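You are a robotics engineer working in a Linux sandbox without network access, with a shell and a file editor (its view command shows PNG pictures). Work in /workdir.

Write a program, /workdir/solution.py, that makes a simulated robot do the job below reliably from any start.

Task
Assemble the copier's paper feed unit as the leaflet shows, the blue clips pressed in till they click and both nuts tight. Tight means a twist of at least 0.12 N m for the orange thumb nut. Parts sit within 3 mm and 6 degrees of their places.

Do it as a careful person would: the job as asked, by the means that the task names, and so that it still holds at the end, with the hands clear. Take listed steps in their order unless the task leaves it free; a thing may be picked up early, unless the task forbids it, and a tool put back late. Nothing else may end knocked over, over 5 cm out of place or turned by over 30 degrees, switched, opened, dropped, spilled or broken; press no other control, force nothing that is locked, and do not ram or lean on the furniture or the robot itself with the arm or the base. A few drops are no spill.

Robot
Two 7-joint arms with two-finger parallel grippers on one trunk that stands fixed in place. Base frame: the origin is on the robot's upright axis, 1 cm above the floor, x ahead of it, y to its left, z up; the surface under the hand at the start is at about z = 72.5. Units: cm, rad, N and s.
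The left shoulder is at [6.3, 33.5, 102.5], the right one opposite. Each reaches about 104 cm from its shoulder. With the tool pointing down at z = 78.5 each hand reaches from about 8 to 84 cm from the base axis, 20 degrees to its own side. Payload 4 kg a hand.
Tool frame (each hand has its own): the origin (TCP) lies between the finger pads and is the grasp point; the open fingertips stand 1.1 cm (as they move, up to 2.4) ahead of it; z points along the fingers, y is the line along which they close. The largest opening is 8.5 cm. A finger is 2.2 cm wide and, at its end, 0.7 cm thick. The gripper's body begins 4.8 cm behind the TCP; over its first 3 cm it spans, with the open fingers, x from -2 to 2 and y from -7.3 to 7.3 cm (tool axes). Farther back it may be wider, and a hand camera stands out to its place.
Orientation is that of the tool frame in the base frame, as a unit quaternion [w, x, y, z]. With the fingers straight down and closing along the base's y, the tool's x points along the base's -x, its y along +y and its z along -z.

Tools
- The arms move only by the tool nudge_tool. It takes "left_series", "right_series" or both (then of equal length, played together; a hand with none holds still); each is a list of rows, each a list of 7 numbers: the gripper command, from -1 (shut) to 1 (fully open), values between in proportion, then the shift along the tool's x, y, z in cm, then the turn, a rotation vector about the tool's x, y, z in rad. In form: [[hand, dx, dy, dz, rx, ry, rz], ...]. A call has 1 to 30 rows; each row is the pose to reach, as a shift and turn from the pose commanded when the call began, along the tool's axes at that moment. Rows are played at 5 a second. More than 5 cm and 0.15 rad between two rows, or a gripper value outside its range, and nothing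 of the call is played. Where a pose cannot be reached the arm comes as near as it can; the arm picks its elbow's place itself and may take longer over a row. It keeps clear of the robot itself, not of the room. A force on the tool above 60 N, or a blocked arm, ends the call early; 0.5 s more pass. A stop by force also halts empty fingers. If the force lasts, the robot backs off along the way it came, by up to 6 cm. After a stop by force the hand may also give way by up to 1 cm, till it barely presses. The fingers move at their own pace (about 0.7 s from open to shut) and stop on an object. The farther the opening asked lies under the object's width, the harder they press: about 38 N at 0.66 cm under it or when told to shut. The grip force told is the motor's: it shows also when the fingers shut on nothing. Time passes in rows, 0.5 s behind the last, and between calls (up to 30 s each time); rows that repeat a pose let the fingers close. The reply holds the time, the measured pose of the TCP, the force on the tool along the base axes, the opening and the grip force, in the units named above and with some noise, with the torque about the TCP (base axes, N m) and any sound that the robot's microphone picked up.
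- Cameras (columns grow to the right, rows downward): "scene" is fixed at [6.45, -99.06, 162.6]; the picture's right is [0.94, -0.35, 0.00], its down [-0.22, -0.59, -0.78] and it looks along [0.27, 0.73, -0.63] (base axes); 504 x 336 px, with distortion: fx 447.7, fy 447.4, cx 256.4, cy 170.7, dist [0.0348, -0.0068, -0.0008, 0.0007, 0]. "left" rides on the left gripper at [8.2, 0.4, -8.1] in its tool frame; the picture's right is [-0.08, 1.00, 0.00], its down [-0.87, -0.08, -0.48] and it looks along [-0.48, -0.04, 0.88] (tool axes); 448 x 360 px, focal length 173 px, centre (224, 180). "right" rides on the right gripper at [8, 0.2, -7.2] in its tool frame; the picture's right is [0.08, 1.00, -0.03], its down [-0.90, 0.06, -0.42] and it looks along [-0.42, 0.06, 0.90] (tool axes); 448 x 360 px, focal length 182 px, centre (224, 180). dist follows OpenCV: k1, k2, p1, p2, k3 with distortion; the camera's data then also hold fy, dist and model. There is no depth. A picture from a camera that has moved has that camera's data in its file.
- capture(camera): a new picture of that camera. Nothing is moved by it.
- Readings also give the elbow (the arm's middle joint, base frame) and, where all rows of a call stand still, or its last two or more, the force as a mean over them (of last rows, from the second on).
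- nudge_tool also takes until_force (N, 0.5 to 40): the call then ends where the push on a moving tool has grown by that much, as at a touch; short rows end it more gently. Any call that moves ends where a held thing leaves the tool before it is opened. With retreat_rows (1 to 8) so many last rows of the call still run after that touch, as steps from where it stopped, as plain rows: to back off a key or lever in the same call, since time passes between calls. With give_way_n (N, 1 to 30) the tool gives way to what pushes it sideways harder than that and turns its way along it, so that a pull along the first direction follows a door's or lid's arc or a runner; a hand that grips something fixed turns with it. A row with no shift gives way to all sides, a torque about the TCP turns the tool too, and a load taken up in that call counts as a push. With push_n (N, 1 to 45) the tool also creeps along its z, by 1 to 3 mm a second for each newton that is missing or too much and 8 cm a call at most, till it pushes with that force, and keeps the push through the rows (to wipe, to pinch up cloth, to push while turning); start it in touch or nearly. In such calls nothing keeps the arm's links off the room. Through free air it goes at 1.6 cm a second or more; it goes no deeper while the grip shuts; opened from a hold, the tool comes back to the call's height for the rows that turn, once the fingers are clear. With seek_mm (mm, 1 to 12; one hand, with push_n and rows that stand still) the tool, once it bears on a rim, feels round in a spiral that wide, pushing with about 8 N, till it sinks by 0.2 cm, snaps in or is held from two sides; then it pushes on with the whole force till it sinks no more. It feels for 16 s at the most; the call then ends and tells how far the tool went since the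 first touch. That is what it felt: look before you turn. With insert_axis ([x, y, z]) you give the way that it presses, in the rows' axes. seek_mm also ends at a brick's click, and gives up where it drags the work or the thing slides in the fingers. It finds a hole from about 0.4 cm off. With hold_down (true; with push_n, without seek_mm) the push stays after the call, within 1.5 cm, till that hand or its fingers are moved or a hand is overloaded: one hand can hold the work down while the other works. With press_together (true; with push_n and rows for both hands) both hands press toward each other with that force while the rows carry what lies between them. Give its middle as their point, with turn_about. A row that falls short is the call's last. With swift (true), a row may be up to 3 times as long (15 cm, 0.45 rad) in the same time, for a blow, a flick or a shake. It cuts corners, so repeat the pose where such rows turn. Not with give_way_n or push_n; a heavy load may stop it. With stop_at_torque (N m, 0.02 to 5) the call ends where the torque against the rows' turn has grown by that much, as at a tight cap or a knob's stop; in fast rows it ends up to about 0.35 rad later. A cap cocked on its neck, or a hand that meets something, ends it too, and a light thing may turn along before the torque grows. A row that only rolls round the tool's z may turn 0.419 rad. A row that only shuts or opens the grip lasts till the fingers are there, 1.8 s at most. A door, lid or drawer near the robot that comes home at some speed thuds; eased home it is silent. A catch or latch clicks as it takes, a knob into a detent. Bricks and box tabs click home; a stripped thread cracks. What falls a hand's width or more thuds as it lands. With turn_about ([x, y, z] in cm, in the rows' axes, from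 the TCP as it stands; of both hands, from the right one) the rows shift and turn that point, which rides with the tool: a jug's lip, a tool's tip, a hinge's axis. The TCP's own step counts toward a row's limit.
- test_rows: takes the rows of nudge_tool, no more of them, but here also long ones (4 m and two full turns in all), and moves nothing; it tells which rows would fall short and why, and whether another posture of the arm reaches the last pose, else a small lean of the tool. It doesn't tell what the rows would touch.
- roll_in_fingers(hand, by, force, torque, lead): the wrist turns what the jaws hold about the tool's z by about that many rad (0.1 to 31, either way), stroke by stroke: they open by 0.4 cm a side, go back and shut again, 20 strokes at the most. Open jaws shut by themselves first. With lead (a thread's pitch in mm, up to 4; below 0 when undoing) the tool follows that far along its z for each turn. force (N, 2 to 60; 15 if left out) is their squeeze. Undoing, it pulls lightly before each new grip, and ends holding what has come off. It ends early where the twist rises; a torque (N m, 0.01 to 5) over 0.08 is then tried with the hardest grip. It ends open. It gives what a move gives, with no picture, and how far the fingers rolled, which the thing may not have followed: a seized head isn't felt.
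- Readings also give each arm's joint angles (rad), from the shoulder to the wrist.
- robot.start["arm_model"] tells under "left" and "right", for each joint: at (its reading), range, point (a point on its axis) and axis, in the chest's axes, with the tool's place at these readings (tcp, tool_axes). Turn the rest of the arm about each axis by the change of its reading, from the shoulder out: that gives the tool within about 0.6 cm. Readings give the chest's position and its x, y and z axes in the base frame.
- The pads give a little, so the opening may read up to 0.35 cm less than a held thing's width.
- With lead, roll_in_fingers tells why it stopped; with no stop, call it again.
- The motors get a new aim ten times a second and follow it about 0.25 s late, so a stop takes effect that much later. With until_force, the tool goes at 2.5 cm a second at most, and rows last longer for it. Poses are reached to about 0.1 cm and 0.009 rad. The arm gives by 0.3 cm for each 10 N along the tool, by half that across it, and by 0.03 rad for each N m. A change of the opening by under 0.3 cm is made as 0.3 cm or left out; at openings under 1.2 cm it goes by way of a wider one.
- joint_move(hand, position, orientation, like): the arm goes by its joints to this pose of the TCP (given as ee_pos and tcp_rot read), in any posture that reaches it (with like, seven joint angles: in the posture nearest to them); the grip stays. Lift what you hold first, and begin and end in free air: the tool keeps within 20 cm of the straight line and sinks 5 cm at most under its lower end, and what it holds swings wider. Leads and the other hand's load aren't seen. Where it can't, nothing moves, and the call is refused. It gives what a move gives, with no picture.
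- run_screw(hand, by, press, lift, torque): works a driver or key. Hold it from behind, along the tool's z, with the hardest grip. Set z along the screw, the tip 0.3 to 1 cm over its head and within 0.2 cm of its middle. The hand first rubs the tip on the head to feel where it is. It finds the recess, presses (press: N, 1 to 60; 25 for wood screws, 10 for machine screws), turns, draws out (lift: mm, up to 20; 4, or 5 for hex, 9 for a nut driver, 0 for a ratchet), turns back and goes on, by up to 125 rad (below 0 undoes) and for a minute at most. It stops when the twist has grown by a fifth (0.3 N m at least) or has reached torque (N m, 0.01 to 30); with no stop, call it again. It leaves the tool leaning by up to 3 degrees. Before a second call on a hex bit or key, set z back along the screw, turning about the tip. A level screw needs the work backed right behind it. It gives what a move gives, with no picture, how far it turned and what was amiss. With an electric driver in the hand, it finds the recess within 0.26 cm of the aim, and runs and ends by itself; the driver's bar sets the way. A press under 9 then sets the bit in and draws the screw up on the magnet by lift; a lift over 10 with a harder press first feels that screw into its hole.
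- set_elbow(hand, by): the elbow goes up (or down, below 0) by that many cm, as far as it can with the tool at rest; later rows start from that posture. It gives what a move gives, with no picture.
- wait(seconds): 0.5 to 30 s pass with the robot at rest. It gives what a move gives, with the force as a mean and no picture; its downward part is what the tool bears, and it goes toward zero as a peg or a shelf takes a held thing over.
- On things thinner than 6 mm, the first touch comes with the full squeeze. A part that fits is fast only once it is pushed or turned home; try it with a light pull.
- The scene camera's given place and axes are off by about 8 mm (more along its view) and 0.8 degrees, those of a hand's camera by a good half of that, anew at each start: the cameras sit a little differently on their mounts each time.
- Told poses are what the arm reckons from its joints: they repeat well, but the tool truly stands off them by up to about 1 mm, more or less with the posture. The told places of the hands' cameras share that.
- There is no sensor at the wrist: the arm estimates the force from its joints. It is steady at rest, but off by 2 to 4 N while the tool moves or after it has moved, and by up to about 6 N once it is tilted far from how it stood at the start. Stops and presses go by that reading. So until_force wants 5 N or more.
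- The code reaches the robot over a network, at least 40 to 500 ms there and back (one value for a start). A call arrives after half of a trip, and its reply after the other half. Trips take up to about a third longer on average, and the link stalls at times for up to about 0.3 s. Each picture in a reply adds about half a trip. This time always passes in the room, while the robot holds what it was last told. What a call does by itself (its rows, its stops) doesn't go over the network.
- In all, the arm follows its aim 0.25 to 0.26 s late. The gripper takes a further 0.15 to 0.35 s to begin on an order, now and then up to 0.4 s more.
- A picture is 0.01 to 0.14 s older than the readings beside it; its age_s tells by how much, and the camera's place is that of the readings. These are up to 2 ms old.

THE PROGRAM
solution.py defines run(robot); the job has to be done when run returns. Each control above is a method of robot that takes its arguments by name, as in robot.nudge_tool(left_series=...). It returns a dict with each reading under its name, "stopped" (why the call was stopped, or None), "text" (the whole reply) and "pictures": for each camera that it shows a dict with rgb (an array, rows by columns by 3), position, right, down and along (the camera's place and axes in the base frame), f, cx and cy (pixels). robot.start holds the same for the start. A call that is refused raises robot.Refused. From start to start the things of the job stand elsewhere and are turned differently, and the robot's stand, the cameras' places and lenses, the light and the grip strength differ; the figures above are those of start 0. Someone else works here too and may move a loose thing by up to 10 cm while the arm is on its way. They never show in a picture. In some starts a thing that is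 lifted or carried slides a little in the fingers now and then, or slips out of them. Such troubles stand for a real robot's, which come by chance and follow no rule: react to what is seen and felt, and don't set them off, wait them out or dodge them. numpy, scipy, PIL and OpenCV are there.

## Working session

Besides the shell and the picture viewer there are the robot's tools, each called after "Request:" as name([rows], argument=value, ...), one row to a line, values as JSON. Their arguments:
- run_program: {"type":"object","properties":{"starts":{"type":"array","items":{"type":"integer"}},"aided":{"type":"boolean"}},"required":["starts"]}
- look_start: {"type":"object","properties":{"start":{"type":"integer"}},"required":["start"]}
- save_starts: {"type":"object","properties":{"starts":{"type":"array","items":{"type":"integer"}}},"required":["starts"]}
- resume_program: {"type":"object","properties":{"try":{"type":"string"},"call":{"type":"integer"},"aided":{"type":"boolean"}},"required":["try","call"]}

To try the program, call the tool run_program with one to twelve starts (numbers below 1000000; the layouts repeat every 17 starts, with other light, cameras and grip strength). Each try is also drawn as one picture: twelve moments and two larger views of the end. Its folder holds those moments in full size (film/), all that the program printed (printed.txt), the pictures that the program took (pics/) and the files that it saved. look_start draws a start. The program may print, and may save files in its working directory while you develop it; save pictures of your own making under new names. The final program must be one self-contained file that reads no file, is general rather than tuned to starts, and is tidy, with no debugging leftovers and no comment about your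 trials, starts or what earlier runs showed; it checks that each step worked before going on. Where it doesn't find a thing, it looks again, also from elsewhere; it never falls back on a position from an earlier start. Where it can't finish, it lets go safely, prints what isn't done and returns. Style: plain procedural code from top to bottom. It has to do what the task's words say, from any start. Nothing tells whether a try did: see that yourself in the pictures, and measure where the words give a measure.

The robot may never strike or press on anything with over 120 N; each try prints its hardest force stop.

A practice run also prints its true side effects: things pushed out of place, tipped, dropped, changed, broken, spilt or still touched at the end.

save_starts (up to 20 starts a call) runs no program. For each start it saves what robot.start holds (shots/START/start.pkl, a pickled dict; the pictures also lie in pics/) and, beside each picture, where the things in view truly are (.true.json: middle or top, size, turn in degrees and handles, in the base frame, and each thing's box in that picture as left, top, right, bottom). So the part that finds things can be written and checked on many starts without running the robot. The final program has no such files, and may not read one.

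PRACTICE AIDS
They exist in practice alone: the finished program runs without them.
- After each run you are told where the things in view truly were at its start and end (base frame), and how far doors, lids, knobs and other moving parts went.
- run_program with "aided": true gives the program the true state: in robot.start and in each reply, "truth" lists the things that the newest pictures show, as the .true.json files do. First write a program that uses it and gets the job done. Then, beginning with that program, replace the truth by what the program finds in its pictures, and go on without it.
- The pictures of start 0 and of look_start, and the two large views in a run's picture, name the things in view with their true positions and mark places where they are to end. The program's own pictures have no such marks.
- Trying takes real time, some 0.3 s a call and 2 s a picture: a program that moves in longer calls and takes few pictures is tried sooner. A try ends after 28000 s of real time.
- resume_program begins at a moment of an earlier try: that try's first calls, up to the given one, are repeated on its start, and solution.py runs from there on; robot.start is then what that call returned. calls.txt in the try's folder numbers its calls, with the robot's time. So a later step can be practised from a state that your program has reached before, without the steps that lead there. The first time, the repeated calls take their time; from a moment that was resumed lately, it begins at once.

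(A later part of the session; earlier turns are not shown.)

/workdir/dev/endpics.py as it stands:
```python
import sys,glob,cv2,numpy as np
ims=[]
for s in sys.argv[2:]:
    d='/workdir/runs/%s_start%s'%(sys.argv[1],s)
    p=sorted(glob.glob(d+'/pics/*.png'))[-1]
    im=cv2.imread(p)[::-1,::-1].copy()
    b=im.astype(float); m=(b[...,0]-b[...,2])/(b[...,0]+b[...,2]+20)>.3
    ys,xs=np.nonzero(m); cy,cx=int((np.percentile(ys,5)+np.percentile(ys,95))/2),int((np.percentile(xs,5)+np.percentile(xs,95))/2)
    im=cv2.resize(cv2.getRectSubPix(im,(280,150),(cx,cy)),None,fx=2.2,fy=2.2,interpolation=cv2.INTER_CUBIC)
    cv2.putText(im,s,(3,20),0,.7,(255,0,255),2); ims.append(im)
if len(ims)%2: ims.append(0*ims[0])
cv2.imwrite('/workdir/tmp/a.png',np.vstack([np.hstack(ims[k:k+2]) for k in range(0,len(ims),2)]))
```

```bash
cd /workdir; sed -i 's/(280,150),(cx,cy)),None,fx=2.2,fy=2.2/(400,170),(224,cy)),None,fx=1.6,fy=1.6/' dev/endpics.py; python dev/endpics.py 044 520 521 522 523 524 525; python dev/hidden.py 044 520:59.3,0.7,77.7,-84 521:49.3,-3.5,77.1,-90 522:53.9,-1.6,77.4,-93 523:67.6,-1.3,77.8,-96 524:46.6,8.1,77.9,-87 525:44.7,6.6,77.8,-83
grep -n "^SEATS" -A12 solution.py
cat > tmp/tol.py <<'E'
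import numpy as np
from scipy.optimize import least_squares
# frame at the start (x,y,zmid,yaw); green, black, guide; clips; nuts  (true end lists)
D={514:((50.9,-2.6,77.8,-85),[(48.8,-3.4,78.2),(53.3,-2.9,78.2),(51.0,-2.7,80.3)],[(48.0,6.1,79.6),(53.9,-11.4,79.6),(52.5,6.4,79.6),(49.4,-11.8,79.6)],[(51.5,-9.1,80.8),(50.5,3.7,80.8)]),
515:((46.1,11.0,77.7,-88),[(43.8,10.5,78.1),(48.4,10.5,78.1),(46.2,10.9,80.3)],[(44.1,1.8,79.5),(43.5,20.0,79.5),(48.1,20.2,79.5),(48.7,1.9,79.5)],[(45.9,17.5,80.8),(46.3,4.4,80.8)]),
516:((55.8,-12.4,77.8,-96),[(53.5,-12.6,78.3),(58.1,-13.1,78.3),(55.9,-12.5,80.4)],[(59.2,-3.3,79.7),(57.2,-22.1,79.7),(52.4,-21.6,79.7),(54.5,-2.8,79.7)],[(55.1,-19.2,81.0)]),
517:((48.6,2.2,77.7,-95),[(46.5,1.9,78.1),(50.9,1.6,78.1),(48.6,2.2,80.2)],[(47.2,11.2,79.5),(50.1,-6.8,79.5),(51.6,10.8,79.5),(45.7,-6.4,79.5)],[(49.2,8.5,80.7),(48.1,-4.1,80.7)]),
518:((49.5,-2.2,77.1,-85),[(47.3,-2.8,77.5),(51.8,-2.4,77.5),(49.5,-2.1,79.6)],[(47.9,-11.3,78.9),(46.5,6.8,78.9),(51.1,7.1,78.9),(52.5,-11.0,78.9)],[(49.0,4.4,80.2),(50.0,-8.6,80.2)]),
519:((45.1,-4.8,76.2,-93),[(42.9,-5.1,76.7),(47.3,-5.3,76.7),(45.1,-4.7,78.7)],[(46.7,-13.7,78.0),(47.9,3.9,78.0),(43.5,4.2,78.0),(42.3,-13.4,78.0)],[(45.5,1.6,79.2),(44.7,-11.1,79.2)]),
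520:((59.3,0.7,77.7,-84),[(57.1,0.0,78.2),(61.8,0.5,78.2),(59.4,0.6,80.3)],[(60.8,10.0,79.6),(62.6,-8.2,79.6),(56.2,9.6,79.6),(58.0,-8.7,79.6)],[(60.0,-5.8,80.8),(58.7,7.2,80.8)]),
521:((49.3,-3.5,77.1,-90),[(47.0,-4.1,77.5),(51.6,-4.1,77.5),(49.4,-3.6,79.6)],[(47.1,5.6,78.9),(51.7,5.5,78.9),(46.9,-12.7,78.9),(51.6,-12.8,78.9)],[(49.3,-10.2,80.2),(49.3,2.9,80.2)]),
522:((53.9,-1.6,77.4,-93),[(51.6,-1.9,77.8),(56.2,-2.0,77.8),(54.0,-1.6,80.0)],[(52.1,7.7,79.2),(56.7,7.5,79.2),(51.3,-10.6,79.2),(55.9,-10.8,79.2)],[(53.7,-8.1,80.5),(54.3,5.0,80.5)]),
523:((67.6,-1.3,77.8,-96),[(65.4,-1.3,78.2),(69.8,-1.9,78.2),(67.7,-1.1,80.2)],[(66.4,7.8,79.5),(68.9,-10.2,79.5),(64.4,-9.7,79.5),(70.9,7.3,79.5)],[(66.9,-7.5,80.7),(68.4,5.1,80.7)]),
524:((46.6,8.1,77.9,-87),[(44.3,7.4,78.3),(48.9,7.7,78.3),(46.7,8.1,80.5)],[(48.5,17.6,79.7),(43.7,17.3,79.7),(49.5,-1.1,79.7),(44.7,-1.4,79.7)],[(46.9,1.4,81.0),(46.2,14.8,81.0)]),
525:((44.7,6.6,77.8,-83),[(42.5,5.9,78.2),(47.1,6.4,78.2),(44.8,6.6,80.3)],[(41.3,15.5,79.6),(46.0,16.1,79.6),(43.5,-2.9,79.6),(48.1,-2.3,79.6)],[(45.5,0.0,80.9),(44.0,13.2,80.9)])}
g={}; exec(open('/workdir/solution.py').read(),g); S=g['SEATS']; sol=g['part_solids']()
def mid(k):
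    sh=g['make_shape'](sol[k],0.25,1.0); return (sh.low+sh.high)/2
for n,(F,L,C,N) in D.items():
    items=list(zip(['green shaft','black shaft','guide'],L))+[('clip',c) for c in C]+[('nut',c) for c in N]
    if n==514: M={k:np.array(S[k])+mid(k) for k,_ in items}
    def res(x):
        a=x[3]; R=np.array([[np.cos(a),-np.sin(a),0],[np.sin(a),np.cos(a),0],[0,0,1]]); o=[]
        for k,p in items:
            d=np.array(p)-(x[:3]+x[4]*M[k]@R.T); o.append(d[np.linalg.norm(d,axis=1).argmin()])
        return np.ravel(o)
    r=least_squares(res,[F[0],F[1],F[2]-3.2,np.radians(F[3]),.96]); e=np.linalg.norm(r.fun.reshape(-1,3),axis=1)
    print(n,'worst %.1f mm (%s)'%(10*e.max(),items[e.argmax()][0]),'| unit vs frame at start: %.1f mm, dz %.1f mm, %.1f deg'%(10*np.hypot(*(r.x[:2]-F[:2])),10*(r.x[2]+3.36*r.x[4]-F[2]),np.degrees(r.x[3])-F[3]))
E
python tmp/tol.py; md5sum solution.py tmp/solution_043.py; grep -n -E "^(import|from) " solution.py; grep -c -E "log\(|checkpoint\(" solution.py; grep -n -E "log\(|checkpoint\(|print\(" solution.py
```

```text
174:SEATS = {  # where the parts go, in the leaflet's order
175-    "spring": [(0, -SLOT_Y, 1.2)],
176-    "pad": [(0, -SLOT_Y, 2.1)],
177-    "bearing": [(x, y, 3.3) for x, y in SLOTS],
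178-    "green shaft": [(0, -SLOT_Y, 3.8)],
179-    "black shaft": [(0, SLOT_Y, 3.8)],
180-    "clip": [(x, y, 5.22) for x, y in SLOTS],
181-    "guide": [(0, 0, 6.03)],
182-    "nut": [(a * STUD_X, 0, 6.6) for a in SIDES],
183-}
184-LONG, ROUND = ("green shaft", "black shaft", "guide"), ("spring", "nut")
185-
186-
514 worst 1.0 mm (green shaft) | unit vs frame at start: 1.2 mm, dz 0.0 mm, -0.5 deg
515 worst 1.1 mm (guide) | unit vs frame at start: 0.4 mm, dz 0.0 mm, -0.2 deg
516 worst 1.2 mm (guide) | unit vs frame at start: 0.6 mm, dz 0.3 mm, -0.2 deg
517 worst 1.1 mm (green shaft) | unit vs frame at start: 0.6 mm, dz 0.3 mm, 0.1 deg
518 worst 0.8 mm (green shaft) | unit vs frame at start: 0.9 mm, dz -0.0 mm, -0.6 deg
519 worst 0.9 mm (green shaft) | unit vs frame at start: 0.5 mm, dz 0.5 mm, -0.8 deg
520 worst 1.0 mm (nut) | unit vs frame at start: 0.9 mm, dz 0.6 mm, -0.3 deg
521 worst 1.0 mm (guide) | unit vs frame at start: 1.2 mm, dz -0.1 mm, -0.4 deg
522 worst 1.3 mm (black shaft) | unit vs frame at start: 1.0 mm, dz -0.0 mm, 0.5 deg
523 worst 1.0 mm (guide) | unit vs frame at start: 1.3 mm, dz -0.5 mm, -0.6 deg
524 worst 1.1 mm (guide) | unit vs frame at start: 0.2 mm, dz -0.5 mm, 0.1 deg
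525 worst 0.9 mm (guide) | unit vs frame at start: 0.4 mm, dz -0.4 mm, -0.3 deg
94657cb6babf3859ad18e32a9e4341f3  solution.py
94657cb6babf3859ad18e32a9e4341f3  tmp/solution_043.py
5:from contextlib import suppress
6:from itertools import islice, product
7:from types import SimpleNamespace as Record
9:import cv2
10:import numpy as np
11:from numpy.linalg import inv, norm
12:from scipy.spatial.transform import Rotation
3
357:            contrast = cv2.morphologyEx(np.log(b), cv2.MORPH_GRADIENT, np.ones((7, 7)))
362:            like = ramp(np.log(closed / opened), 0, 1)
482:    shade = np.log(cv2.GaussianBlur(view.image.mean(2), (0, 0), 1.0) + 30)
1708:                print(f"Setback: {setback}.")
1741:    print(f"Not fitted: {', '.join(left)} ({job.trouble})." if left else "The feed unit is assembled.")
```

View /workdir/tmp/a.png

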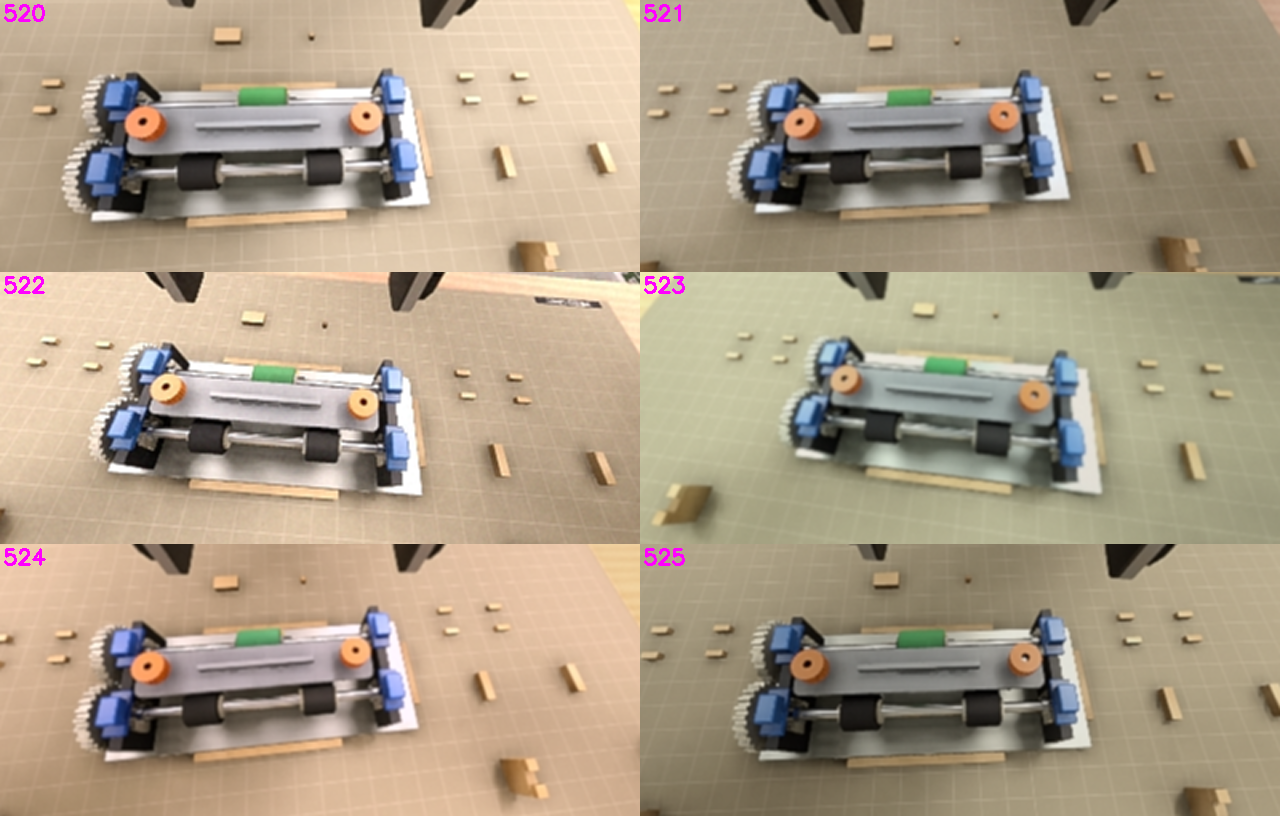

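View /workdir/tmp/hidden.png

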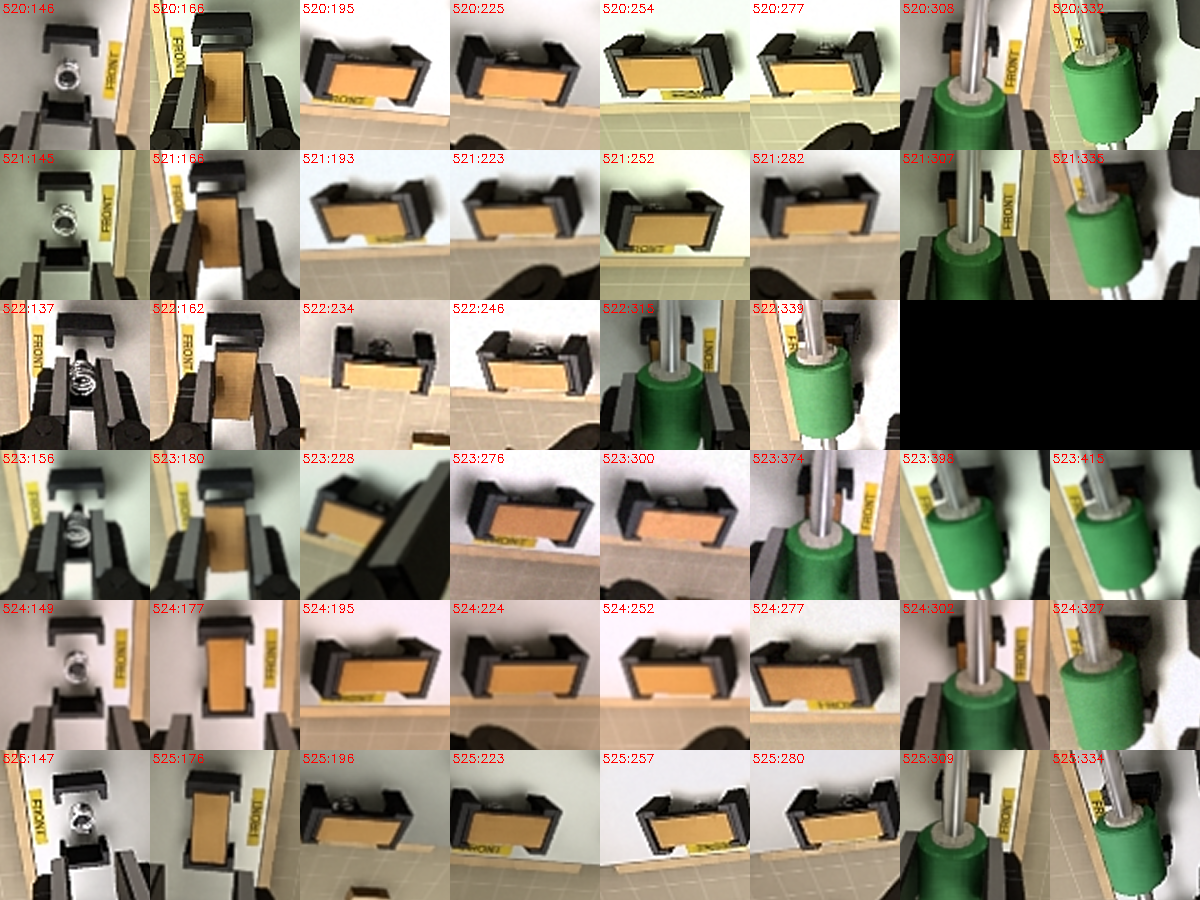

